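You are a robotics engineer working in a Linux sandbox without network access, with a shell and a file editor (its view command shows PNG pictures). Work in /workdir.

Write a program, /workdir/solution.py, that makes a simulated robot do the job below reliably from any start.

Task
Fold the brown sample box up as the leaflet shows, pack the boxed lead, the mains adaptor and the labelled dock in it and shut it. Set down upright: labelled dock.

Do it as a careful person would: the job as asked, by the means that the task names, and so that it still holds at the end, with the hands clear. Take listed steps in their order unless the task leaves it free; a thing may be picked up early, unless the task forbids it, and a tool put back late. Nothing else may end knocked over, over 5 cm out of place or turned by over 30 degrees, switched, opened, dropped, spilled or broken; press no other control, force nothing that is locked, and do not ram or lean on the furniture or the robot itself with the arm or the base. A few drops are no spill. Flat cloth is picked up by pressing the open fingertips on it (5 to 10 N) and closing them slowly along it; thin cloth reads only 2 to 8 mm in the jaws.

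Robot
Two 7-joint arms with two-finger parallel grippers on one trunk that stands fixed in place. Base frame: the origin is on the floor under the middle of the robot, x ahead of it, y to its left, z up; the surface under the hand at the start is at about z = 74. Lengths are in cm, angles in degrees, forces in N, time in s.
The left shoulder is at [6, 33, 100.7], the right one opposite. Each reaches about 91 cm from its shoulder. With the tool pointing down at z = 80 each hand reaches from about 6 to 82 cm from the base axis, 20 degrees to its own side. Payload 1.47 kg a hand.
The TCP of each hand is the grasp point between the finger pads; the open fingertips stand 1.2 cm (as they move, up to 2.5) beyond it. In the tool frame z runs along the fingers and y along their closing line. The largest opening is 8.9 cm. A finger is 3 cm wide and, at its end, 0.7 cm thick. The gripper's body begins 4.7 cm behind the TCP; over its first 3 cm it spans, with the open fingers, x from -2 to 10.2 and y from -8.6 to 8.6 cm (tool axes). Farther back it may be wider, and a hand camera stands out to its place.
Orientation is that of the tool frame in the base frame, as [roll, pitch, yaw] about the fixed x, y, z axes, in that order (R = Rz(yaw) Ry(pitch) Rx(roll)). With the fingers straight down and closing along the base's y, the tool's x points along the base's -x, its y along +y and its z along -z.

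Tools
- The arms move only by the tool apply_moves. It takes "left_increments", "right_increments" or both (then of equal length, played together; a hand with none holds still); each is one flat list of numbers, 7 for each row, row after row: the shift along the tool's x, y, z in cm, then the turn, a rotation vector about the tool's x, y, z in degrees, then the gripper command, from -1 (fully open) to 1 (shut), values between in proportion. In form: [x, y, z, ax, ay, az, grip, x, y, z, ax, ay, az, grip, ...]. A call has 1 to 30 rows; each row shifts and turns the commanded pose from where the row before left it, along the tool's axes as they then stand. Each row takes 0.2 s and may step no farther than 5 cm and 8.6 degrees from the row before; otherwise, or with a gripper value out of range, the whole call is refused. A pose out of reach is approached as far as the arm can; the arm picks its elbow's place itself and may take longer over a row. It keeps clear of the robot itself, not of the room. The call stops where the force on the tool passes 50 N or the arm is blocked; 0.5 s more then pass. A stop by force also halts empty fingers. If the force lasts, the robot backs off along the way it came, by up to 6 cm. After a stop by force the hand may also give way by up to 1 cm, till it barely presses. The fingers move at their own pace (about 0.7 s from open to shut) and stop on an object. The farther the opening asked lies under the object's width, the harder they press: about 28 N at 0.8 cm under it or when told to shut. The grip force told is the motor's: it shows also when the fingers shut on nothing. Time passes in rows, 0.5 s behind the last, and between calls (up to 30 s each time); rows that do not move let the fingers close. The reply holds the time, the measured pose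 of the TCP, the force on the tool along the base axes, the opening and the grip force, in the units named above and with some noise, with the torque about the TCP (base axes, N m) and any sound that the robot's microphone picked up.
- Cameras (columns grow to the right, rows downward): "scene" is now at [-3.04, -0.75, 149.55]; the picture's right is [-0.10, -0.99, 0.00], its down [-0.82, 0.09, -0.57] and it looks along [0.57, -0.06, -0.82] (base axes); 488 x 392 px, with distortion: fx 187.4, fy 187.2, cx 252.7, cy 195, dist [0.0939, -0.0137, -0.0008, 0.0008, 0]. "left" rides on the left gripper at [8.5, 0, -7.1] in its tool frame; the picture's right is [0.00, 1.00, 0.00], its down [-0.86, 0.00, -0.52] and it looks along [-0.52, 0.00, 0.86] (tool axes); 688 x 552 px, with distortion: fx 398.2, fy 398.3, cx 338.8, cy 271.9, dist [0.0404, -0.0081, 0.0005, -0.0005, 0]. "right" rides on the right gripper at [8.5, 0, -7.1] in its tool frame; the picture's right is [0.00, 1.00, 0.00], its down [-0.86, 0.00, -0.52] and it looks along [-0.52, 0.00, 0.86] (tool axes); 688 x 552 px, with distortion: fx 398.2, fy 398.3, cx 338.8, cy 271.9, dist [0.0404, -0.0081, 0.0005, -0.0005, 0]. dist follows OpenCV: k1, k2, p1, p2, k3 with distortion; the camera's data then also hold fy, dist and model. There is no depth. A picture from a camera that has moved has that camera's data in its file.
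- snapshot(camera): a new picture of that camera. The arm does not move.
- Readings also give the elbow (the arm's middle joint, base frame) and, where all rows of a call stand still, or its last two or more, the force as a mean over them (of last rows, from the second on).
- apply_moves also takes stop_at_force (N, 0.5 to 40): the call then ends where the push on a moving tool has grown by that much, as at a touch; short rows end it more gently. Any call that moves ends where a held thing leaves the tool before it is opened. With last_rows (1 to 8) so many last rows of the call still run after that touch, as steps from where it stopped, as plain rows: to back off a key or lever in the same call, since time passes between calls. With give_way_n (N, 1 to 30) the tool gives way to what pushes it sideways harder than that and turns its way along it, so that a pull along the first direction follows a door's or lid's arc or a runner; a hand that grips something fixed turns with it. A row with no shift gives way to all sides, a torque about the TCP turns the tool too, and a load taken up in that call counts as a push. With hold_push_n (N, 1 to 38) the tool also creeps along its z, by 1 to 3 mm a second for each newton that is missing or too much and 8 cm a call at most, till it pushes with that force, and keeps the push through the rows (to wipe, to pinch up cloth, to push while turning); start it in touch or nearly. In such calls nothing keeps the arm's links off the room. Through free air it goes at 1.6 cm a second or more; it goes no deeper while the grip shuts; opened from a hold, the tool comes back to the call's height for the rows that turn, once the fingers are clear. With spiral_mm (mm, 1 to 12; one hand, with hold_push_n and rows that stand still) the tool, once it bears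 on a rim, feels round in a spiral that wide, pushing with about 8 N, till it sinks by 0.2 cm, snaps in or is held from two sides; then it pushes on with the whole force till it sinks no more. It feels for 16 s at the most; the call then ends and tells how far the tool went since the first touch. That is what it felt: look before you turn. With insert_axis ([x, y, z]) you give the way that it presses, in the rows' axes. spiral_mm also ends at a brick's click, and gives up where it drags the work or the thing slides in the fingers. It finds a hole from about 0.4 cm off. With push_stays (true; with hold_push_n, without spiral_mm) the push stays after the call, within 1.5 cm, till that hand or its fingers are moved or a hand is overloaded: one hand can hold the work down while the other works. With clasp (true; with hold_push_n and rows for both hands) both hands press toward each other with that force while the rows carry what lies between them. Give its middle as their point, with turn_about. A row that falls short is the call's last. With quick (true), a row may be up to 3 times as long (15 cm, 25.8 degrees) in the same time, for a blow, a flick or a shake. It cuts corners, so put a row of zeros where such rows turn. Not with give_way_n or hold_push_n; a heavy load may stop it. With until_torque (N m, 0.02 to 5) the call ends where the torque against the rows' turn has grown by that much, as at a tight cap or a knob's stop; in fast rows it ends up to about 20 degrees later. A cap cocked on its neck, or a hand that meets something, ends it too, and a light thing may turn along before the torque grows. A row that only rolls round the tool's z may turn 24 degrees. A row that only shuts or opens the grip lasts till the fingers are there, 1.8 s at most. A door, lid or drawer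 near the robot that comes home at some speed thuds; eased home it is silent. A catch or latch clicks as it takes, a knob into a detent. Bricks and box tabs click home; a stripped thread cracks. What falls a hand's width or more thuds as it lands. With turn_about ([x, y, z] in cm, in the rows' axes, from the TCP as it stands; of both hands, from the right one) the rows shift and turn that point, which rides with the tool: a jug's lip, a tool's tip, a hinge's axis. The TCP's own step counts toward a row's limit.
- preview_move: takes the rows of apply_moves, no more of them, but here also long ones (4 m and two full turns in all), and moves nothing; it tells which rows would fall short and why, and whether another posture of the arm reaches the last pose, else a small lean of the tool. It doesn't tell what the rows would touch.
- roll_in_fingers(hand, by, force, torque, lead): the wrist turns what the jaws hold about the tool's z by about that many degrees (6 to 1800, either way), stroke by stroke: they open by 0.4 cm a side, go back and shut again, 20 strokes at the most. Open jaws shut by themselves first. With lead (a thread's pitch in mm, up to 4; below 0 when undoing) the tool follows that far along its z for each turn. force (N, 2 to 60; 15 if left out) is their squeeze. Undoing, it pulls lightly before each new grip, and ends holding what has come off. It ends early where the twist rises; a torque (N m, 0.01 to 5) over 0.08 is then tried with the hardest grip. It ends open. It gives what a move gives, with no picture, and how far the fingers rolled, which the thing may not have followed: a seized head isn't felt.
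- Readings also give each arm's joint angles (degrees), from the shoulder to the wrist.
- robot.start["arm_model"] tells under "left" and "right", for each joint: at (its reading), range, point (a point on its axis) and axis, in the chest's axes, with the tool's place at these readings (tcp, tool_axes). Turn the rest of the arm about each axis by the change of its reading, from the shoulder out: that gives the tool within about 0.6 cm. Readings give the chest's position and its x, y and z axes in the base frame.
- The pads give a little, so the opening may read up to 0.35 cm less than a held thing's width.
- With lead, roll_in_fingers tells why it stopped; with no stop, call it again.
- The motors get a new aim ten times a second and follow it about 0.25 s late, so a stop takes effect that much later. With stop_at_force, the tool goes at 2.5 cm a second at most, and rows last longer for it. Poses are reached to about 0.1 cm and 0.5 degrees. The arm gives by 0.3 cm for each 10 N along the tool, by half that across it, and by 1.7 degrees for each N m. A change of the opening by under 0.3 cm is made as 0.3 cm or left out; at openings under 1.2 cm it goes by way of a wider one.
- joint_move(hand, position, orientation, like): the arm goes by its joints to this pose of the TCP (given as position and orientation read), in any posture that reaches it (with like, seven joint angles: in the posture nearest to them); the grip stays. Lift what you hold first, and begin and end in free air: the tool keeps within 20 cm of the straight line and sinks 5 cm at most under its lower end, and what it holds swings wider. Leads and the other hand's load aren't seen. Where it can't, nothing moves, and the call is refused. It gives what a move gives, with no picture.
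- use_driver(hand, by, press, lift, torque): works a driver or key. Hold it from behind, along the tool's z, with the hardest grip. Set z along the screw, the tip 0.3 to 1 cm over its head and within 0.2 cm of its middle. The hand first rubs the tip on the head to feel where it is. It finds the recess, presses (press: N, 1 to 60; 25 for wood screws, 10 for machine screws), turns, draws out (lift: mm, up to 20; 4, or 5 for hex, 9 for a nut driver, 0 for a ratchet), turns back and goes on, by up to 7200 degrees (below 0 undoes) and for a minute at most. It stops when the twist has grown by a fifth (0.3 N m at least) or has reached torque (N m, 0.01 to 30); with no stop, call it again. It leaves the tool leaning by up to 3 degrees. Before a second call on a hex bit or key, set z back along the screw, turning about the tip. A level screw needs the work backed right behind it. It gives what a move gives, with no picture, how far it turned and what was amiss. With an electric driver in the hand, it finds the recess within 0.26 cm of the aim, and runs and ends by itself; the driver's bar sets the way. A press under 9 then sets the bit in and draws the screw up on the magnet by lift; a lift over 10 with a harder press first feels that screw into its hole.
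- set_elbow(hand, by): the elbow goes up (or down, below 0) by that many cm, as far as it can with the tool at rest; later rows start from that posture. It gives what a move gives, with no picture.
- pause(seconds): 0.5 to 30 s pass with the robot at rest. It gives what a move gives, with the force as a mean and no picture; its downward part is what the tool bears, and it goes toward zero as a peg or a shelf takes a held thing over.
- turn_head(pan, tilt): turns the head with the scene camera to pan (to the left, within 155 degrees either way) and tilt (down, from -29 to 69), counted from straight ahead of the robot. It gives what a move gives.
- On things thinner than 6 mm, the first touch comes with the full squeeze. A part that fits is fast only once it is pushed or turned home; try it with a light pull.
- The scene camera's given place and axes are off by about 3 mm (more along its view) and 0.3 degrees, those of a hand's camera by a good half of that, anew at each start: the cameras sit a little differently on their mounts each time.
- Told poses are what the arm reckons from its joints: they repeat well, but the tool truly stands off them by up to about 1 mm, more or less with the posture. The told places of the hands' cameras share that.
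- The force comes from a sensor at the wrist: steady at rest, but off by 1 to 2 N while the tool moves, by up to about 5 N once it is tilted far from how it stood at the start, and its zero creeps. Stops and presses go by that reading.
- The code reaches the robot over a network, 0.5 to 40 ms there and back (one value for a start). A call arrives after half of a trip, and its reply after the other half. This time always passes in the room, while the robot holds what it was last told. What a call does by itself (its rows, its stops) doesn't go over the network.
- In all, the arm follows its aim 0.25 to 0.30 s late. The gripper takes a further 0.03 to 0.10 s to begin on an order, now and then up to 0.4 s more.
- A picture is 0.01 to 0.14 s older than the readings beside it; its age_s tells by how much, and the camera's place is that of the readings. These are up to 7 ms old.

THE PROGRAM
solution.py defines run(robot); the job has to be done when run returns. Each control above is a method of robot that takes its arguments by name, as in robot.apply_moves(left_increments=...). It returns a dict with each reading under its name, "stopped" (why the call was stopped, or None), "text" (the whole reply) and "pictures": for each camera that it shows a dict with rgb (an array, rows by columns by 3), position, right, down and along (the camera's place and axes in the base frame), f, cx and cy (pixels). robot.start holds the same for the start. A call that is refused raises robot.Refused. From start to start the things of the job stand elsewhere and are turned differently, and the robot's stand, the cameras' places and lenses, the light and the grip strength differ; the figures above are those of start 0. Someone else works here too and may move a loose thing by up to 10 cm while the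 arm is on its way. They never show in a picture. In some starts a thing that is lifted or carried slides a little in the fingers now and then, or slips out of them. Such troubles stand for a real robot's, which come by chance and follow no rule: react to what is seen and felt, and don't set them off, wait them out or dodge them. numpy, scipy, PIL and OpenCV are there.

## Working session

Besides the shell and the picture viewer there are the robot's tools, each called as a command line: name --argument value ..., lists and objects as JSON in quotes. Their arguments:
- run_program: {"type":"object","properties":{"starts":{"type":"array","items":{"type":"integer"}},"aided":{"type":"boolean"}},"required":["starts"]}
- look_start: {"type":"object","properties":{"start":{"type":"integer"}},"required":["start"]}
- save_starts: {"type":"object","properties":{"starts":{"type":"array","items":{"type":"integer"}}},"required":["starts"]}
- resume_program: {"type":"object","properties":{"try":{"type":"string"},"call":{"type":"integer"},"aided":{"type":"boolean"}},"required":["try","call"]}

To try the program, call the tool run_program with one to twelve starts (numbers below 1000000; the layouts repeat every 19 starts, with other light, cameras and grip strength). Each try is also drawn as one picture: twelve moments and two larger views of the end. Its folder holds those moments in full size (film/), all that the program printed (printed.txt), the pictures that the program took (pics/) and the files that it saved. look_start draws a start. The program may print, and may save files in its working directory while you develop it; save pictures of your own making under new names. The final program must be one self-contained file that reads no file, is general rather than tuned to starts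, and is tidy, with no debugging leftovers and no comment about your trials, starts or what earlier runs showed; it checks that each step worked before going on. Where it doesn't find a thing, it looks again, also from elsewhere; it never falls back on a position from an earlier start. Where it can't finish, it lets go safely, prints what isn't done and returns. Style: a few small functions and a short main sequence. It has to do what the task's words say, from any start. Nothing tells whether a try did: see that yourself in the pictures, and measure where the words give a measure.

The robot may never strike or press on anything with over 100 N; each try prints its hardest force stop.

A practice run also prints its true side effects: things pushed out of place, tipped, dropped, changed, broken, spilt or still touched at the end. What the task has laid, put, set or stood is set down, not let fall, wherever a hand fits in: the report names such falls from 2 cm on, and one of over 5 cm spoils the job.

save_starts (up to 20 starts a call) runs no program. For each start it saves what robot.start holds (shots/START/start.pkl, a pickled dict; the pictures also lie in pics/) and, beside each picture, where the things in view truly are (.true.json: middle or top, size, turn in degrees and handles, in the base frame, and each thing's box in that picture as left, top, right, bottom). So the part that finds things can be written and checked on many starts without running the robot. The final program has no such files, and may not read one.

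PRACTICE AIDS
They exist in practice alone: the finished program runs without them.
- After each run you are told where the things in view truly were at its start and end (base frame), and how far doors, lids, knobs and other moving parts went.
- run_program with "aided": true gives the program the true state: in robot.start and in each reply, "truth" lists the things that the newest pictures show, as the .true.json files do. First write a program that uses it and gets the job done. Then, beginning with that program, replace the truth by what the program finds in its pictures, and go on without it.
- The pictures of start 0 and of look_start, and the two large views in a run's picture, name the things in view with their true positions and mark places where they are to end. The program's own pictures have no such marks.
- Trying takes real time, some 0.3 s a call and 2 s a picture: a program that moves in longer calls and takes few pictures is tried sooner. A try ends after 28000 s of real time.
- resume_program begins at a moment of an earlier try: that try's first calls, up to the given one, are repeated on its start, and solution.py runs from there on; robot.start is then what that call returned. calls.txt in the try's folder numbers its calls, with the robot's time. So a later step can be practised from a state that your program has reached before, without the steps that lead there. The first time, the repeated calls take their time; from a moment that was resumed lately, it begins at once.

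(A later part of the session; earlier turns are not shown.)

run_program --starts '[143,144,155,124,125]' --aided true

```text
start 143: the program ran to its end; ended at 1338 s after 578 calls; force stops 1, the hardest at 92 N; side effects: none; picture: runs/089_start143/film.png
truly, at the start (base frame, cm): brown sample box middle [57.1, 26.4, 74.1], turned -20.0 degrees; boxed lead middle [58.2, -38.2, 75.4], turned -167.0 degrees; brown sample box inside top [57.1, 26.5, 74.3], turned -20.0 degrees; mains adaptor middle [56.7, -30.2, 75.7], turned -172.0 degrees; labelled dock middle [55.1, -21.8, 76.8], turned -165.0 degrees; brown sample box left front ear middle [39.7, 20.8, 74.1], turned to -0.0 degrees (shut 90.0, open 0.0); brown sample box front wall middle [52.9, 15.3, 74.1], turned to -0.0 degrees (shut 90.0, open 0.0); brown sample box wall top middle [51.7, 12.0, 74.1], turned to 0.0 degrees (shut 90.0, open 0.0); brown sample box inner wall middle [50.5, 8.8, 74.1], turned to 0.0 degrees (shut 90.0, open 0.0); brown sample box left side middle [43.6, 31.3, 74.1], turned to 0.0 degrees (shut 90.0, open 0.0); yellow tray middle [56.7, -30.2, 74.6], turned -169.0 degrees; brown sample box right front ear middle [66.5, 10.8, 74.1], turned to -0.0 degrees (shut 90.0, open 0.0); brown sample box left back ear middle [47.6, 41.9, 74.1], turned to 0.0 degrees (shut 90.0, open 0.0); brown sample box back wall middle [61.2, 37.4, 74.1], turned to -0.0 degrees (shut 90.0, open 0.0); brown sample box right side middle [70.5, 21.4, 74.1], turned to 0.0 degrees (shut 90.0, open 0.0); brown sample box right back ear middle [74.4, 31.9, 74.1], turned to 0.0 degrees (shut 90.0, open 0.0)
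truly, at the end (base frame, cm): brown sample box middle [52.7, 1.7, 74.1], turned 1.0 degrees; brown sample box inside top [52.7, 1.9, 74.3], turned 1.0 degrees; mains adaptor middle [49.1, -2.4, 75.6], turned -91.0 degrees; labelled dock middle [48.9, 5.0, 76.7], turned -179.0 degrees; yellow tray middle [56.7, -30.2, 74.6], turned -169.0 degrees; brown sample box wall top middle [52.8, -6.6, 80.4], turned to 93.8 degrees (shut 90.0, open 0.0); brown sample box front wall middle [52.8, -7.0, 77.3], turned to 89.6 degrees (shut 90.0, open 0.0); brown sample box inner wall middle [52.8, -6.3, 77.3], turned to 86.3 degrees (shut 90.0, open 0.0); brown sample box lid flap middle [52.8, -5.8, 77.2], turned to 85.1 degrees (shut 90.0, open 0.0); brown sample box lid middle [52.7, 2.4, 80.2], turned to 93.8 degrees (shut 90.0, open 0.0); brown sample box right lid wing middle [63.3, 2.3, 77.7], turned to 91.2 degrees (shut 90.0, open 0.0); brown sample box right side middle [63.9, 1.9, 77.3], turned to 89.7 degrees (shut 90.0, open 0.0); brown sample box left lid wing middle [42.0, 2.0, 77.7], turned to 90.9 degrees (shut 90.0, open 0.0); brown sample box left side middle [41.6, 1.6, 77.3], turned to 90.0 degrees (shut 90.0, open 0.0)
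truly, parts that move: brown sample box left front ear turns from 90 (shut) to 0 (open) degrees: -0 at the start, -36.3 to 145 on the way, 89.6 at the end; brown sample box front wall turns from 90 (shut) to 0 (open) degrees: -0 at the start, -1.2 to 90.6 on the way, 89.6 at the end; brown sample box wall top turns from 90 (shut) to 0 (open) degrees: 0 at the start, -0.1 to 97.1 on the way, 93.8 at the end; brown sample box inner wall turns from 90 (shut) to 0 (open) degrees: 0 at the start, 0 to 105 on the way, 86.3 at the end; brown sample box left side turns from 90 (shut) to 0 (open) degrees: 0 at the start, 0 to 149.1 on the way, 90 at the end; brown sample box right front ear turns from 90 (shut) to 0 (open) degrees: -0 at the start, -27.9 to 144.8 on the way, 89.6 at the end; brown sample box left back ear turns from 90 (shut) to 0 (open) degrees: 0 at the start, -36.2 to 141.4 on the way, 89.5 at the end; brown sample box back wall turns from 90 (shut) to 0 (open) degrees: -0 at the start, -2.9 to 90.5 on the way, 88.1 at the end
Not yet: stopped in row 14 (right hand): the force on the tool passed its limit at 92 N (the readings are from after the stop); the commanded pose is now the measured one
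DONE
t=1338 calls=578 (52.2,1.9,-89.3) err(-0.5,0.2,-0.3) tilt 0/0 fr=87/90 to=89/94 in=90/86 ba=89/88 li=91/94 fl=87/85 s+=86/90 w+=92/91 e++=87/90 e-+=87/90 s-=90/90 w-=92/91 e+-=85/90 e--=85/90

start 144: the program ran to its end; ended at 1284 s after 555 calls; force stops 0; side effects: none; picture: runs/089_start144/film.png
truly, at the start (base frame, cm): brown sample box middle [59.5, 28.0, 74.1], turned 142.0 degrees; boxed lead middle [65.7, -38.3, 75.4], turned -175.0 degrees; brown sample box inside top [59.4, 27.9, 74.3], turned 142.0 degrees; mains adaptor middle [65.3, -30.1, 75.7], turned 180.0 degrees; labelled dock middle [64.9, -21.6, 76.8], turned -173.0 degrees; brown sample box lid middle [45.4, 9.7, 74.1], turned to -0.0 degrees (shut 90.0, open 0.0); brown sample box back wall middle [52.3, 18.7, 74.1], turned to -0.0 degrees (shut 90.0, open 0.0); brown sample box right lid wing middle [34.8, 17.4, 74.1], turned to 0.0 degrees (shut 90.0, open 0.0); brown sample box right back ear middle [41.3, 27.8, 74.1], turned to 0.0 degrees (shut 90.0, open 0.0); brown sample box lid flap middle [38.8, 1.1, 74.1], turned to -0.0 degrees (shut 90.0, open 0.0); brown sample box left lid wing middle [55.6, 1.4, 74.1], turned to 0.0 degrees (shut 90.0, open 0.0); brown sample box left back ear middle [64.0, 10.4, 74.1], turned to 0.0 degrees (shut 90.0, open 0.0); brown sample box right side middle [48.2, 36.8, 74.1], turned to 0.0 degrees (shut 90.0, open 0.0); brown sample box left side middle [70.9, 19.3, 74.1], turned to 0.0 degrees (shut 90.0, open 0.0); yellow tray middle [65.3, -30.1, 74.6], turned -177.0 degrees; brown sample box front wall middle [66.7, 37.4, 74.1], turned to -0.0 degrees (shut 90.0, open 0.0)
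truly, at the end (base frame, cm): yellow tray middle [65.3, -30.1, 74.6], turned -177.0 degrees; brown sample box wall top middle [53.2, 25.9, 80.4], turned to 94.0 degrees (shut 90.0, open 0.0); brown sample box front wall middle [53.2, 26.3, 77.3], turned to 89.6 degrees (shut 90.0, open 0.0); brown sample box inner wall middle [53.2, 25.6, 77.3], turned to 86.2 degrees (shut 90.0, open 0.0); brown sample box lid flap middle [53.2, 25.1, 77.2], turned to 85.0 degrees (shut 90.0, open 0.0)
truly, parts that move: brown sample box lid turns from 90 (shut) to 0 (open) degrees: -0 at the start, -1.4 to 93.9 on the way, 93.9 at the end; brown sample box back wall turns from 90 (shut) to 0 (open) degrees: -0 at the start, -5.2 to 90.5 on the way, 88.1 at the end; brown sample box right lid wing turns from 90 (shut) to 0 (open) degrees: 0 at the start, 0 to 152.7 on the way, 89.6 at the end; brown sample box right back ear turns from 90 (shut) to 0 (open) degrees: 0 at the start, -48.7 to 143.7 on the way, 89.5 at the end; brown sample box lid flap turns from 90 (shut) to 0 (open) degrees: -0 at the start, -0 to 113.9 on the way, 85 at the end; brown sample box left lid wing turns from 90 (shut) to 0 (open) degrees: 0 at the start, 0 to 156.8 on the way, 91.6 at the end; brown sample box left back ear turns from 90 (shut) to 0 (open) degrees: 0 at the start, -28.7 to 141.7 on the way, 89.5 at the end; brown sample box right side turns from 90 (shut) to 0 (open) degrees: 0 at the start, 0 to 152.2 on the way, 90.5 at the end
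DONE
t=1284 calls=555 (53.0,17.7,89.0) err(-0.0,0.1,-0.0) tilt 0/0 fr=90/90 to=90/94 in=90/86 ba=88/88 li=91/94 fl=87/85 s+=89/90 w+=91/90 e++=86/90 e-+=86/90 s-=90/90 w-=92/92 e+-=86/90 e--=87/90

start 155: the program ran to its end; ended at 1134 s after 490 calls; force stops 0; side effects: none; picture: runs/089_start155/film.png
truly, at the start (base frame, cm): brown sample box middle [47.6, 16.8, 74.1], turned -151.0 degrees; boxed lead middle [41.6, -42.3, 75.4], turned 121.0 degrees; brown sample box inside top [47.7, 16.6, 74.3], turned -151.0 degrees; mains adaptor middle [48.8, -38.3, 75.7], turned 116.0 degrees; labelled dock middle [56.3, -34.3, 76.8], turned 123.0 degrees; brown sample box right side middle [35.0, 9.9, 74.1], turned to 0.0 degrees (shut 90.0, open 0.0); brown sample box back wall middle [53.3, 6.4, 74.1], turned to -0.0 degrees (shut 90.0, open 0.0); brown sample box right back ear middle [40.5, 0.0, 74.1], turned to 0.0 degrees (shut 90.0, open 0.0); yellow tray middle [48.8, -38.3, 74.6], turned 119.0 degrees; brown sample box front wall middle [41.8, 27.1, 74.1], turned to -0.0 degrees (shut 90.0, open 0.0); brown sample box right front ear middle [29.6, 19.7, 74.1], turned to -0.0 degrees (shut 90.0, open 0.0); brown sample box wall top middle [40.2, 30.2, 74.1], turned to -0.0 degrees (shut 90.0, open 0.0); brown sample box left side middle [60.1, 23.7, 74.1], turned to 0.0 degrees (shut 90.0, open 0.0); brown sample box lid middle [58.8, -3.4, 74.1], turned to 0.0 degrees (shut 90.0, open 0.0); brown sample box left back ear middle [65.5, 13.9, 74.1], turned to 0.0 degrees (shut 90.0, open 0.0); brown sample box right lid wing middle [47.5, -10.1, 74.1], turned to 0.0 degrees (shut 90.0, open 0.0)
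truly, at the end (base frame, cm): yellow tray middle [48.8, -38.3, 74.6], turned 119.0 degrees; brown sample box wall top middle [43.1, 29.1, 80.4], turned to 94.1 degrees (shut 90.0, open 0.0); brown sample box front wall middle [43.1, 29.4, 77.3], turned to 89.6 degrees (shut 90.0, open 0.0); brown sample box inner wall middle [43.1, 28.8, 77.3], turned to 86.3 degrees (shut 90.0, open 0.0); brown sample box lid flap middle [43.1, 28.3, 77.1], turned to 84.7 degrees (shut 90.0, open 0.0); polishing cloth middle [84.4, -47.8, 76.2], its own corners [[84.2, -45.5, 74.3], [74.8, -48.6, 74.1], [86.6, -44.5, 79.1], [95.9, -49.1, 74.1]], 19% lying open; brown sample box lid middle [43.0, 20.0, 80.1], turned to 94.0 degrees (shut 90.0, open 0.0)
truly, parts that move: brown sample box right side turns from 90 (shut) to 0 (open) degrees: 0 at the start, 0 to 152.2 on the way, 89.7 at the end; brown sample box back wall turns from 90 (shut) to 0 (open) degrees: -0 at the start, -5.7 to 90.5 on the way, 88.1 at the end; brown sample box right back ear turns from 90 (shut) to 0 (open) degrees: 0 at the start, -48.7 to 145.1 on the way, 89.5 at the end; brown sample box front wall turns from 90 (shut) to 0 (open) degrees: -0 at the start, -0 to 90.7 on the way, 89.6 at the end; brown sample box right front ear turns from 90 (shut) to 0 (open) degrees: -0 at the start, -48.8 to 145.9 on the way, 89.6 at the end; brown sample box wall top turns from 90 (shut) to 0 (open) degrees: -0 at the start, -0 to 94.1 on the way, 94.1 at the end; brown sample box left side turns from 90 (shut) to 0 (open) degrees: 0 at the start, 0 to 147.1 on the way, 89.7 at the end; brown sample box lid turns from 90 (shut) to 0 (open) degrees: 0 at the start, -1.5 to 94.1 on the way, 94 at the end
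DONE
t=1134 calls=490 (43.2,20.7,89.4) err(0.2,-0.1,0.4) tilt 0/0 fr=90/90 to=90/94 in=90/86 ba=88/88 li=91/94 fl=87/85 s+=91/90 w+=91/90 e++=87/90 e-+=86/90 s-=90/90 w-=93/92 e+-=86/90 e--=86/90

start 124: the program ran to its end; ended at 1237 s after 542 calls; force stops 0; side effects: none; picture: runs/089_start124/film.png
truly, at the start (base frame, cm): brown sample box middle [57.1, 26.4, 74.1], turned -20.0 degrees; boxed lead middle [58.2, -38.2, 75.4], turned -167.0 degrees; brown sample box inside top [57.1, 26.5, 74.3], turned -20.0 degrees; mains adaptor middle [56.7, -30.2, 75.7], turned -172.0 degrees; labelled dock middle [55.1, -21.8, 76.8], turned -165.0 degrees; brown sample box left front ear middle [39.7, 20.8, 74.1], turned to -0.0 degrees (shut 90.0, open 0.0); brown sample box left side middle [43.6, 31.3, 74.1], turned to 0.0 degrees (shut 90.0, open 0.0); brown sample box front wall middle [52.9, 15.3, 74.1], turned to -0.0 degrees (shut 90.0, open 0.0); brown sample box wall top middle [51.7, 12.0, 74.1], turned to 0.0 degrees (shut 90.0, open 0.0); brown sample box inner wall middle [50.5, 8.8, 74.1], turned to 0.0 degrees (shut 90.0, open 0.0); yellow tray middle [56.7, -30.2, 74.6], turned -169.0 degrees; brown sample box left back ear middle [47.6, 41.9, 74.1], turned to 0.0 degrees (shut 90.0, open 0.0); brown sample box back wall middle [61.2, 37.4, 74.1], turned to -0.0 degrees (shut 90.0, open 0.0); brown sample box right front ear middle [66.5, 10.8, 74.1], turned to -0.0 degrees (shut 90.0, open 0.0); brown sample box right side middle [70.5, 21.4, 74.1], turned to 0.0 degrees (shut 90.0, open 0.0); brown sample box right back ear middle [74.4, 31.9, 74.1], turned to 0.0 degrees (shut 90.0, open 0.0)
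truly, at the end (base frame, cm): brown sample box middle [52.3, 1.8, 74.1], turned 1.0 degrees; boxed lead middle [56.0, 1.6, 75.3], turned -88.0 degrees; brown sample box inside top [52.3, 1.9, 74.3], turned 1.0 degrees; mains adaptor middle [48.6, -2.6, 75.6], turned -90.0 degrees; labelled dock middle [48.3, 4.8, 76.7], turned -178.0 degrees; yellow tray middle [56.7, -30.2, 74.6], turned -169.0 degrees; brown sample box wall top middle [52.4, -6.6, 80.4], turned to 93.7 degrees (shut 90.0, open 0.0); brown sample box front wall middle [52.4, -6.9, 77.3], turned to 89.6 degrees (shut 90.0, open 0.0); brown sample box inner wall middle [52.4, -6.2, 77.3], turned to 86.4 degrees (shut 90.0, open 0.0); brown sample box lid flap middle [52.4, -5.8, 77.3], turned to 85.4 degrees (shut 90.0, open 0.0); brown sample box lid middle [52.2, 2.5, 80.2], turned to 93.6 degrees (shut 90.0, open 0.0); brown sample box right side middle [63.4, 2.0, 77.3], turned to 89.7 degrees (shut 90.0, open 0.0); brown sample box left side middle [41.1, 1.6, 77.3], turned to 90.2 degrees (shut 90.0, open 0.0)
truly, parts that move: brown sample box left front ear turns from 90 (shut) to 0 (open) degrees: -0 at the start, -31.6 to 142.2 on the way, 89.6 at the end; brown sample box left side turns from 90 (shut) to 0 (open) degrees: 0 at the start, 0 to 148 on the way, 90.2 at the end; brown sample box front wall turns from 90 (shut) to 0 (open) degrees: -0 at the start, -6.3 to 91 on the way, 89.6 at the end; brown sample box wall top turns from 90 (shut) to 0 (open) degrees: 0 at the start, -0.1 to 94 on the way, 93.7 at the end; brown sample box inner wall turns from 90 (shut) to 0 (open) degrees: 0 at the start, 0 to 120 on the way, 86.4 at the end; brown sample box left back ear turns from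 90 (shut) to 0 (open) degrees: 0 at the start, -31.5 to 145.3 on the way, 89.5 at the end; brown sample box back wall turns from 90 (shut) to 0 (open) degrees: -0 at the start, -1.5 to 90.5 on the way, 88.1 at the end; brown sample box right front ear turns from 90 (shut) to 0 (open) degrees: -0 at the start, -27.9 to 142.6 on the way, 89.6 at the end
DONE
t=1237 calls=542 (52.2,1.8,-88.8) err(-0.1,-0.0,0.2) tilt 0/0 fr=90/90 to=90/94 in=90/86 ba=88/88 li=91/94 fl=87/85 s+=90/90 w+=90/90 e++=83/90 e-+=87/90 s-=90/90 w-=91/90 e+-=85/90 e--=86/90

start 125: the program ran to its end; ended at 1323 s after 574 calls; force stops 0; side effects: none; picture: runs/089_start125/film.png
truly, at the start (base frame, cm): brown sample box middle [59.5, 28.0, 74.1], turned 142.0 degrees; boxed lead middle [65.7, -38.3, 75.4], turned -175.0 degrees; brown sample box inside top [59.4, 27.9, 74.3], turned 142.0 degrees; mains adaptor middle [65.3, -30.1, 75.7], turned 180.0 degrees; labelled dock middle [64.9, -21.6, 76.8], turned -173.0 degrees; brown sample box back wall middle [52.3, 18.7, 74.1], turned to -0.0 degrees (shut 90.0, open 0.0); brown sample box right back ear middle [41.3, 27.8, 74.1], turned to 0.0 degrees (shut 90.0, open 0.0); brown sample box lid middle [45.4, 9.7, 74.1], turned to -0.0 degrees (shut 90.0, open 0.0); brown sample box right side middle [48.2, 36.8, 74.1], turned to 0.0 degrees (shut 90.0, open 0.0); brown sample box left back ear middle [64.0, 10.4, 74.1], turned to 0.0 degrees (shut 90.0, open 0.0); brown sample box right lid wing middle [34.8, 17.4, 74.1], turned to 0.0 degrees (shut 90.0, open 0.0); brown sample box left side middle [70.9, 19.3, 74.1], turned to 0.0 degrees (shut 90.0, open 0.0); brown sample box left lid wing middle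 [55.6, 1.4, 74.1], turned to 0.0 degrees (shut 90.0, open 0.0); brown sample box front wall middle [66.7, 37.4, 74.1], turned to -0.0 degrees (shut 90.0, open 0.0); brown sample box lid flap middle [38.8, 1.1, 74.1], turned to -0.0 degrees (shut 90.0, open 0.0); brown sample box right front ear middle [55.1, 45.7, 74.1], turned to -0.0 degrees (shut 90.0, open 0.0)
truly, at the end (base frame, cm): yellow tray middle [64.6, -30.4, 74.6], turned -176.0 degrees; brown sample box wall top middle [52.8, 26.0, 80.4], turned to 93.6 degrees (shut 90.0, open 0.0); brown sample box front wall middle [52.8, 26.3, 77.3], turned to 89.6 degrees (shut 90.0, open 0.0); brown sample box inner wall middle [52.8, 25.6, 77.3], turned to 86.3 degrees (shut 90.0, open 0.0); brown sample box lid flap middle [52.8, 25.2, 77.2], turned to 85.6 degrees (shut 90.0, open 0.0)
truly, parts that move: brown sample box back wall turns from 90 (shut) to 0 (open) degrees: -0 at the start, -0.6 to 90.5 on the way, 88.1 at the end; brown sample box right back ear turns from 90 (shut) to 0 (open) degrees: 0 at the start, -45 to 145.3 on the way, 89.5 at the end; brown sample box lid turns from 90 (shut) to 0 (open) degrees: -0 at the start, -1.4 to 93.7 on the way, 93.7 at the end; brown sample box right side turns from 90 (shut) to 0 (open) degrees: 0 at the start, 0 to 151.2 on the way, 90.2 at the end; brown sample box left back ear turns from 90 (shut) to 0 (open) degrees: 0 at the start, -27.9 to 141.5 on the way, 89.5 at the end; brown sample box right lid wing turns from 90 (shut) to 0 (open) degrees: 0 at the start, 0 to 153.1 on the way, 89.8 at the end; brown sample box left side turns from 90 (shut) to 0 (open) degrees: 0 at the start, 0 to 146.6 on the way, 89.7 at the end; brown sample box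 left lid wing turns from 90 (shut) to 0 (open) degrees: 0 at the start, 0 to 154.8 on the way, 90.8 at the end
Not yet: the fingers missed it
DONE
t=1323 calls=574 (52.6,17.6,88.3) err(-0.0,0.0,0.3) tilt 0/0 fr=89/90 to=90/94 in=90/86 ba=88/88 li=91/94 fl=87/86 s+=88/90 w+=91/90 e++=86/90 e-+=86/90 s-=89/90 w-=92/91 e+-=86/90 e--=86/90
```

```bash
cd /workdir; grep -n "passed its limit" -B22 -A8 runs/089_start143/log.txt | cut -c1-260 | head -60; echo; echo ALL STOPS; grep -l "passed its limit" runs/0[6-9]*/log.txt | while read f; do grep "passed its limit" $f | grep -v "^##" | sed "s|^|$f |" | cut -c1-250; done
```

```text
320-== CP 277 fold_front
321-278 643s apply  travel<roll_inner_wall<roll r[55.4  4.  87.3] F[-0.1  0.3  0.4] w8.8/0 q[  1  29  29 110  56  36 -20] e[ 24.1 -30.1 124.1]   
322-279 645s apply  roll_inner_wall<roll<fold_front r[55.3 10.7 81.3] F[0.2 0.5 0.2] w8.8/0   
323-280 651s apply  roll_inner_wall<roll<fold_front r[55.4 14.  82.4] F[-0.3 -0.8  0.7] w5.8/0 {fr=87 to=60 s+=86 e++=89 s-=87 e+-=89}  
324-281 658s apply  roll_inner_wall<roll<fold_front r[55.3 14.6 78. ] F[0.2 1.5 2.7] w4.2/1 {fr=89 to=96 in=50 s+=90 s-=90}  
325-282 659s apply  roll_inner_wall<roll<fold_front r[55.3 14.5 77.7] F[0.  1.6 2.7] w3.7/1 {in=55}  
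326-283 667s apply  press_tabs<roll<fold_front r[55.3 13.3 77.7] F[2.3 4.5 2.1] w1.4/19 {to=71 in=103}  
327-284 669s apply  press_tabs<roll<fold_front r[55.3 13.3 77.7] F[2.1 4.4 3.3] w1.4/16 {in=105}  
328-285 671s apply  grip<press_tabs<roll r[55.2 13.1 77.7] F[ 0.7  0.7 -0. ] w1.1/0 {to=77 in=102}  
329-286 675s apply  press_tabs<roll<fold_front r[56.1 13.1 78.6] F[-0.1  1.4  0.5] w1.1/1 {to=82 in=98}  !! heard: click, click
330-287 677s apply  press_tabs<roll<fold_front r[56.  13.1 78. ] F[-1.7 -0.8  2.1] w1.0/14 {to=83}  
331-288 679s apply  press_tabs<roll<fold_front r[56.  13.1 77.9] F[ 0.1  0.2 -0. ] w3.0/0 {in=96}  
332-289 681s apply  rise<travel<above r[56.1 13.1 92. ] F[0.1 0.2 0.2] w3.0/0   
333-290 684s apply  travel<above<look r[ 54.1  12.2 100.5] F[ 0.1  0.2 -0.1] w0.0/21 q[ 56  47 -29  47  21  91 125] e[ 21.8 -14.2 117.5]   
334-291 684s snaps right view<dev_view<above    
335-292 684s snaps scene view<dev_view<look    
336-   FIT 186cm 0.3s (55.3,21.4,-89.9) err(0.0,0.0,0.1) tilt 0/0 fr=89/90 to=80/83 in=100/96 s+=90/90 e++=85/90 e-+=87/84 s-=90/90 e+-=85/90 e--=85/83
337-293 687s apply  rise<park<pin l[54.9 25.3 90.7] F[ 1.1  1.  -0.7] w0.0/23   
338-294 689s apply  rise<park<pin l[54.9 25.2 98. ] F[ 1.3  1.1 -0.7] w0.0/22   
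339-295 692s joint  swing<park<pin l[ 40.  58. 102.] F[0.3 0.  0.6] w0.0/23 q[-32 -11  -4 120  -1  71 -36] e[  5.6  33.2 130.5]   
340-296 696s apply  travel<press<pin r[55.5 13.4 90.7] F[0.2 0.3 0. ] w0.0/21 q[ 50  48 -13  56  10  76  38] e[ 23.2 -14.3 116.3]   
341-297 699s apply  press<pin<seat_wall_top r[55.2 13.7 83.8] F[0.2 0.3 0.4] w0.0/21   
342:298 702s apply  press<pin<seat_wall_top r[55.5 14.2 82.2] F[-7.8 -5.6 24. ] w0.0/0 {to=94 in=85 box[55.5 20.9 74.2  0.   0. ]} STOP stopped in row 14 (right hand): the force on the tool passed its limit at 92 N (the readings are from after the stop); the c
343-299 704s apply  rise<park<survey r[55.5 14.2 92. ] F[ 0.   0.2 -0.1] w0.0/0   
344-300 705s apply  rise<park<survey r[54.8 13.3 97.9] F[0.2 0.1 0. ] w0.0/0   
345-301 707s joint  swing<park<survey r[ 54. -31. 102.] F[ 0.3  0.6 -0.1] w0.0/0 q[  5   0  -2 108   0  72   3] e[ 11.4 -32.8 130. ]   
346-302 708s turn_  survey<fold_front    
347-303 708s snaps scene view<dev_view<survey    
348-   FIT 144cm 0.2s (55.5,21.1,-89.8) err(-0.0,0.1,-0.8) tilt 0/0 fr=89/90 to=80/94 in=100/85 s+=92/90 e++=85/90 e-+=87/84 s-=90/90 e+-=85/90 e--=85/83
349-304 711s apply  fold_front l[ 40.  58. 102.] F[ 0.3 -0.   0.1] w8.9/0 r[ 54. -31. 102.] F[ 0.3  0.2 -0.1] w8.9/0   
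350:##  Not yet: stopped in row 14 (right hand): the force on the tool passed its limit at 92 N (the readings are from after the stop); the commanded pose is now the measured one
351-305 715s apply  travel<press<pin l[55.4 25.  84.5] F[ 1.1  0.8 -0.4] w0.0/21 q[-14  17  13 120  35  50  64] e[ 19.4  35.1 127.2]   
352-306 718s apply  press<pin<hold l[55.4 24.9 77.7] F[ 1.2  1.  -0.6] w0.0/21   
353-307 721s apply  press<pin<hold l[55.4 25.  77.1] F[-7.1  1.9 19.1] w0.0/22   
354-308 724s apply  travel<above<look r[ 55.5   7.1 100.4] F[0.5 0.1 0. ] w0.0/20 q[ 36  36   5  62  -3  83 130] e[ 23.  -20.2 121.5]   
355-309 724s snaps right view<dev_view<above    
356-310 724s snaps scene view<dev_view<look    
357-   FIT 189cm 0.3s (55.5,20.9,-89.6) err(-0.1,-0.1,0.4) tilt 0/0 fr=90/90 to=80/94 in=100/85 s+=90/90 e++=85/90 e-+=87/84 s-=90/90 e+-=85/90 e--=85/83
358-311 729s apply  travel<straddle<roll r[55.5 13.6 85.5] F[0.4 0.2 0. ] w3.3/0 q[ 32  51  20  62 -17  70  50] e[ 27.1 -17.7 115.1]   

ALL STOPS
runs/060_start6/log.txt 32 74s apply  prise<shirt_test l[58.5 58.1 79.9] F[0.  0.  0.2] w0.0/23 {li=1 fl=5 t-shirt[70.3 57.6 77.8  0.   0. ]} STOP stopped in row 4 (right hand): the force on the tool passed its limit at 50 N (the readings are from af
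runs/060_start6/log.txt <run_path>.Trouble: stopped in row 4 (right hand): the force on the tool passed its limit at 50 N (the readings are from after the stop); the commanded pose is now the measured one
runs/061_start6/log.txt 46 176s apply  drag<shirt_test r[50.9 27.2 76.5] F[-1.5 -0.2  2.4] w0.0/23 {fl=34 box[ 41.1  14.   74.2 -29.    0. ]} STOP stopped in row 13 (right hand): the force on the tool passed its limit at 51 N (the readings are from a
runs/061_start6/log.txt <run_path>.Trouble: stopped in row 13 (right hand): the force on the tool passed its limit at 51 N (the readings are from after the stop); the commanded pose is now the measured one
runs/062_start25/log.txt 18 47s apply  travel<above<look l[ 59.6  47.5 100.3] F[-0.1  0.8  1.3] w0.0/18 q[-18  16   4  91  -1  73  45] e[ 18.4  36.7 127.5] {fl=-1} STOP stopped in row 7 (right hand): the force on the tool passed its limit at 50 N (th
runs/062_start25/log.txt <run_path>.Trouble: stopped in row 7 (right hand): the force on the tool passed its limit at 50 N (the readings are from after the stop); the commanded pose is now the measured one
runs/062_start6/log.txt 51 110s apply  travel<above<shirt_test l[67.1 57.4 91.5] F[-1.4 -1.6 -6.6] w1.3/0 q[-23  44   2  61   0  77  38] e[ 28.3  42.3 118.1] {li=1 fl=6 t-shirt[70.7 59.5 77.3  0.   0. ]} STOP stopped in row 3 (right hand): the force 
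runs/062_start6/log.txt <run_path>.Trouble: stopped in row 3 (right hand): the force on the tool passed its limit at 58 N (the readings are from after the stop); the commanded pose is now the measured one
runs/086_start171/log.txt 100 198s apply  prise<bend<fold_sides l[70.6 28.  76.7] F[ 1.7 -0.3  1.4] w0.0/20  STOP stopped in row 4 (left hand): the force on the tool passed its limit at 50 N (the readings are from after the stop); the commanded pose 
runs/089_start143/log.txt 298 702s apply  press<pin<seat_wall_top r[55.5 14.2 82.2] F[-7.8 -5.6 24. ] w0.0/0 {to=94 in=85 box[55.5 20.9 74.2  0.   0. ]} STOP stopped in row 14 (right hand): the force on the tool passed its limit at 92 N (the readings
```

```bash
cd /workdir && cat src/e_steps.py
```

```text
# ---------------------------------------------------------------- folding

def uncover(job):
    """If a cloth lies over an end of the blank, draw the blank from under it, unless the cloth comes along."""
    covered = cloth_reach(job.view("scene"), job.state)
    while covered is not None:
        end = -np.sign(covered)
        job.press(job.hand(end), job.finger(12 if end > 0 else -22, 0.6, 6 * end), 12)
        job.drag([job.hand(end)], 4 * end * job.axis(X), 0, hold_push_n=15)
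        job.survey()
        before, covered = covered, cloth_reach(job.view("scene"), job.state)
        if covered is not None and abs(covered) < abs(before) + 2.5:
            raise Trouble("a cloth is caught on the card and does not slide off it")


def find_box(job):
    """Find the blank, lay it along the table's edge and learn from it how the cameras sit."""
    def action(_):
        job.slide_to("near")
        views = [job.view("scene")]
        for hand, u in zip(PARK, (2, -22) if job.state["yaw"] > 0 else (-14, 14)):
            views += [job.above(hand, u, camera) for camera in (X, job.far * Y, -X)]
            job.park(hand)
        job.check(*views, free={(camera, i): error for camera in MOUNT_ERROR for i, error in enumerate(MOUNT_ERROR[camera])})
        return True
    job.survey()
    uncover(job)
    job.insist(action)


def bend(job, name, panel, prepare, top, wanted, along=()):
    """Prise a flat panel up and fold it, farther each time, till it rests at the wanted angle."""
    def action(attempt):
        prepare()
        job.look(panel.hand, panel.crease[0])
        if job.state[name] < 10:
            panel.prise()
        panel.fold(top + min(2 * max(wanted + 2 - job.state[name], 0), 8) * (job.state[name] > 45))
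        job.look(panel.hand, panel.crease[0])
        return job.state[name] >= wanted - 2 * attempt
    job.shapes = [{name: angle, **{other: -15 * (angle > 70) for other in along}} for angle in (0, 20, 40, 55, 70, 80, 90)]
    job.insist(action, 4)


def fold_sides(job):
    end = job.end("left")
    for s, station in ((-job.far, "near"), (job.far, "work")):
        def prepare():
            job.slide_to(station)
            job.hold("right", -5 * end, 26)
        panel = Panel(job, "left", (3 * end, 11.15 * s), s * Y, 6.35)
        bend(job, ("side", s), panel, prepare, 160, 85, [("ear", e, s) for e in (1, -1)])


def fold_ear(job, e, s, station):
    """Take an ear between the fingers from above and swing it in."""
    def fork(angle, height, opening):
        """The farther the swing, the more the fingers lean in, or the ear would lever its side wall out."""
        swing = np.clip((angle - 40) / 80, 0, 1)
        up, lean = (np.array([0, *(cs(job.state["side", s] * (1 - swing) + end * swing) * (s, 1))]) for end in (90, 97))
        tip = (8.32 * e, 11.15 * s, HALF) + 4 * rot(up, -e * s * angle) @ (e * X) + height * up
        camera = -s * job.far * rot(lean, -e * s * angle) @ (e * X)
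        return job.pose(tip, np.c_[camera, np.cross(camera, lean), -lean], opening)

    def action(_):
        job.slide_to(station, 1.5)
        job.hold("right", -28 if job.state["yaw"] > 0 else 20, 15, -6 * s)
        job.look("left", 5 * e, e * X)
        angle = min(job.state["ear", e, s], 60)
        job.straddle("left", fork(angle, 3.5, 5.5), 5.5)
        job.move("left", fork(angle, 3.5, 0.6), settle=4)
        job.move("left", *[fork(a, 3.5, 0.6) for a in np.linspace(angle, 145, 22)], settle=2)
        job.call("pause", seconds=6)
        job.move("left", *[fork(a, 3.5, 0.6) for a in np.linspace(145, 83, 9)], fork(83, 3.5, 2), fork(83, 11, 2), step=2)
        job.state["ear", e, s] = 83
        job.look("left", 5 * e, e * X)
        return job.state["ear", e, s] > 60
    job.shapes = [{("ear", e, s): angle} for angle in (83, *range(-50, 40, 8))]
    job.insist(action)


def fold_ears(job):
    for s, station in ((job.far, "work"), (-job.far, "near")):
        for e in (job.end("left"), job.end("right")):
            fold_ear(job, e, s, station)


def roll_inner_wall(job, hand):
    """With one finger outside the front wall, roll the inner wall down with the other."""
    def outside(angle):
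        return job.finger(*((8.65, HALF) + 5.1 * cs(angle) + HALF * cs(angle - 90)), 48, 8.8, 4.4)

    def rolled(angle):
        (u, z), lean = (7.9, 6.4) + (4 + (angle - 180) / 33) * cs(angle) + HALF * cs(angle - 90), (245 - angle) / 3.3
        opening = (8.9 - u) / cs(lean)[0]
        return job.finger(8.9, z - opening * cs(lean)[1], lean, opening, opening / 2)

    start = min(job.state["front"], 60) - 12
    job.travel(hand, backed(outside(start), 9))
    job.move(hand, outside(start), step=1.5)
    over = [job.finger(8.95, 5.1, lean, 5.8, 2.9) for lean in (48, 48, 48, 48, 30)]
    job.move(hand, *map(outside, np.linspace(start, 88, 12)), *over, step=0.5, turn=3, settle=1)
    jammed = job.move(hand, *map(rolled, range(180, 246, 5)), step=0.2, turn=2, settle=1, stop_at_force=18)
    if jammed or job.reading[hand + "_opening"] > 4.8:
        raise Trouble("the inner wall catches on the ears")


def press_tabs(job, hand):
    """Pinch the double wall low down, leaning out a while to lift the tabs over the floor, and press them home with the palm."""
    def slanted(z, opening):
        return job.pose((8.3, 2 * job.far, z), rot(X, 30 * job.far) @ down(job.far * Y), opening)

    stages = ((3.0, 0), (2.5, 4), (2.0, 8), (1.5, 11), (1.2, 5), (0.9, 0))
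    pinch = [opened(job.finger(8.85, 0.9, lean, opening, opening / 2), max(opening - 0.9, 0)) for opening, lean in stages]
    job.move(hand, *pinch, step=0.08, turn=1, settle=8)
    job.grip(hand, 0.95)
    job.move(hand, job.finger(8.35, 2.6, 0, 0.95), slanted(2.4, 0.95), step=0.5, turn=4, settle=1)
    job.move(hand, slanted(1.7, 0.95), slanted(1.7, 0.45), step=0.3, settle=3)
    for _ in range(16):
        if job.clicked:
            break
        force, along = job.force(hand), job.axis(Y)
        shift = 0.04 * (force @ along) * along - np.clip((43 - np.linalg.norm(force)) / 45, 0, 0.4) * Z
        job.move(hand, moved(job.aim[hand], shift), step=0.15, settle=2)
    job.move(hand, slanted(1.7, 0.45), slanted(1.7, 3), settle=3)


def seat_wall_top(job):
    job.pin(job.hand(1), job.finger(7.9, 7.3), 38)
    job.rise(job.hand(1))


def fold_front(job):
    hand = job.hand(1)
    panel = Panel(job, hand, (8.65, 0), X, 12.95)

    def prepare():
        job.slide_to("work", 3)
        job.hold(job.hand(-1), -4, 24)
        job.look(hand, 14)

    def raise_wall(_):
        prepare()
        if job.state["front"] < 5:
            panel.prise()
        panel.sweep(80)
        circle = [job.finger(*((8.6, 6.6) + 5 * cs(angle))) for angle in range(90, 227, 8)]
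        job.move(hand, *circle, step=0.4, settle=10, stop_at_force=20)
        reached = np.argmin([np.linalg.norm(pose[0] - job.aim[hand][0]) for pose in circle])
        job.move(hand, *circle[reached::-2], job.finger(14, 13), step=1.5)
        job.look(hand, 14)
        return job.state["front"] > 35 and job.state["top"] + job.state["inner"] > 55

    def roll(attempt):
        if attempt:
            prepare()
        if job.state["front"] < 80:
            roll_inner_wall(job, hand)
        else:
            job.straddle(hand, job.finger(8.95, 2.5, 0, 3.2, 1.6))
        press_tabs(job, hand)
        job.look(hand, 8)
        if job.state["front"] < 80 or not job.clicked and attempt < 3:
            return False
        seat_wall_top(job)
        return True

    stages = ((0, 0, 0), (10, 5, 0), (45, 8, 4), (52, 31, 55), (52, 37, 70), (90, 80, 100))
    job.shapes = [dict(zip(("front", "top", "inner"), angles)) for angles in stages]
    job.insist(raise_wall)
    job.clicked = False
    job.insist(roll, 4)
    job.state.update(front=90, top=90, inner=90)


def fold_back(job):
    """Tip the box back by its front wall, so that the table bends the back wall up."""
    def action(_):
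        job.take_front_wall()
        tipped = [job.tipped(job.aim["left"], angle) for angle in range(0, 81, 5)]
        job.move("left", *tipped, step=1.5)
        job.call("pause", seconds=4)
        job.move("left", *tipped[::-1], step=1.5, settle=1)
        job.grip("left", 3)
        job.survey()
        return job.state["back"] > 6
    job.shapes = []
    job.postures = [{"base": tipped * angle, "back": angle} for tipped in (0, 1) for angle in (0.1, 6, 12, 18, 25, 33)]
    job.insist(action)


def bend_lid(job):
    """Bend the flap and the wings while the front hand pins the lid."""
    def pin(station, u, lean):
        job.carry_to(station)
        job.pin(job.hand(1), job.finger(u, 0.8, lean), 25)

    hand = job.hand(-1)
    bend(job, "flap", Panel(job, hand, (-31.26, 0), -X, 5.44), lambda: pin("lid", -23, 40), 102, 52)
    for s, station in ((-job.far, "lid"), (job.far, "pack")):
        bend(job, ("wing", s), Panel(job, hand, (-25.2, 10.7 * s), s * Y, 5.6), lambda: pin(station, -17.5, 25), 158, 87)
```

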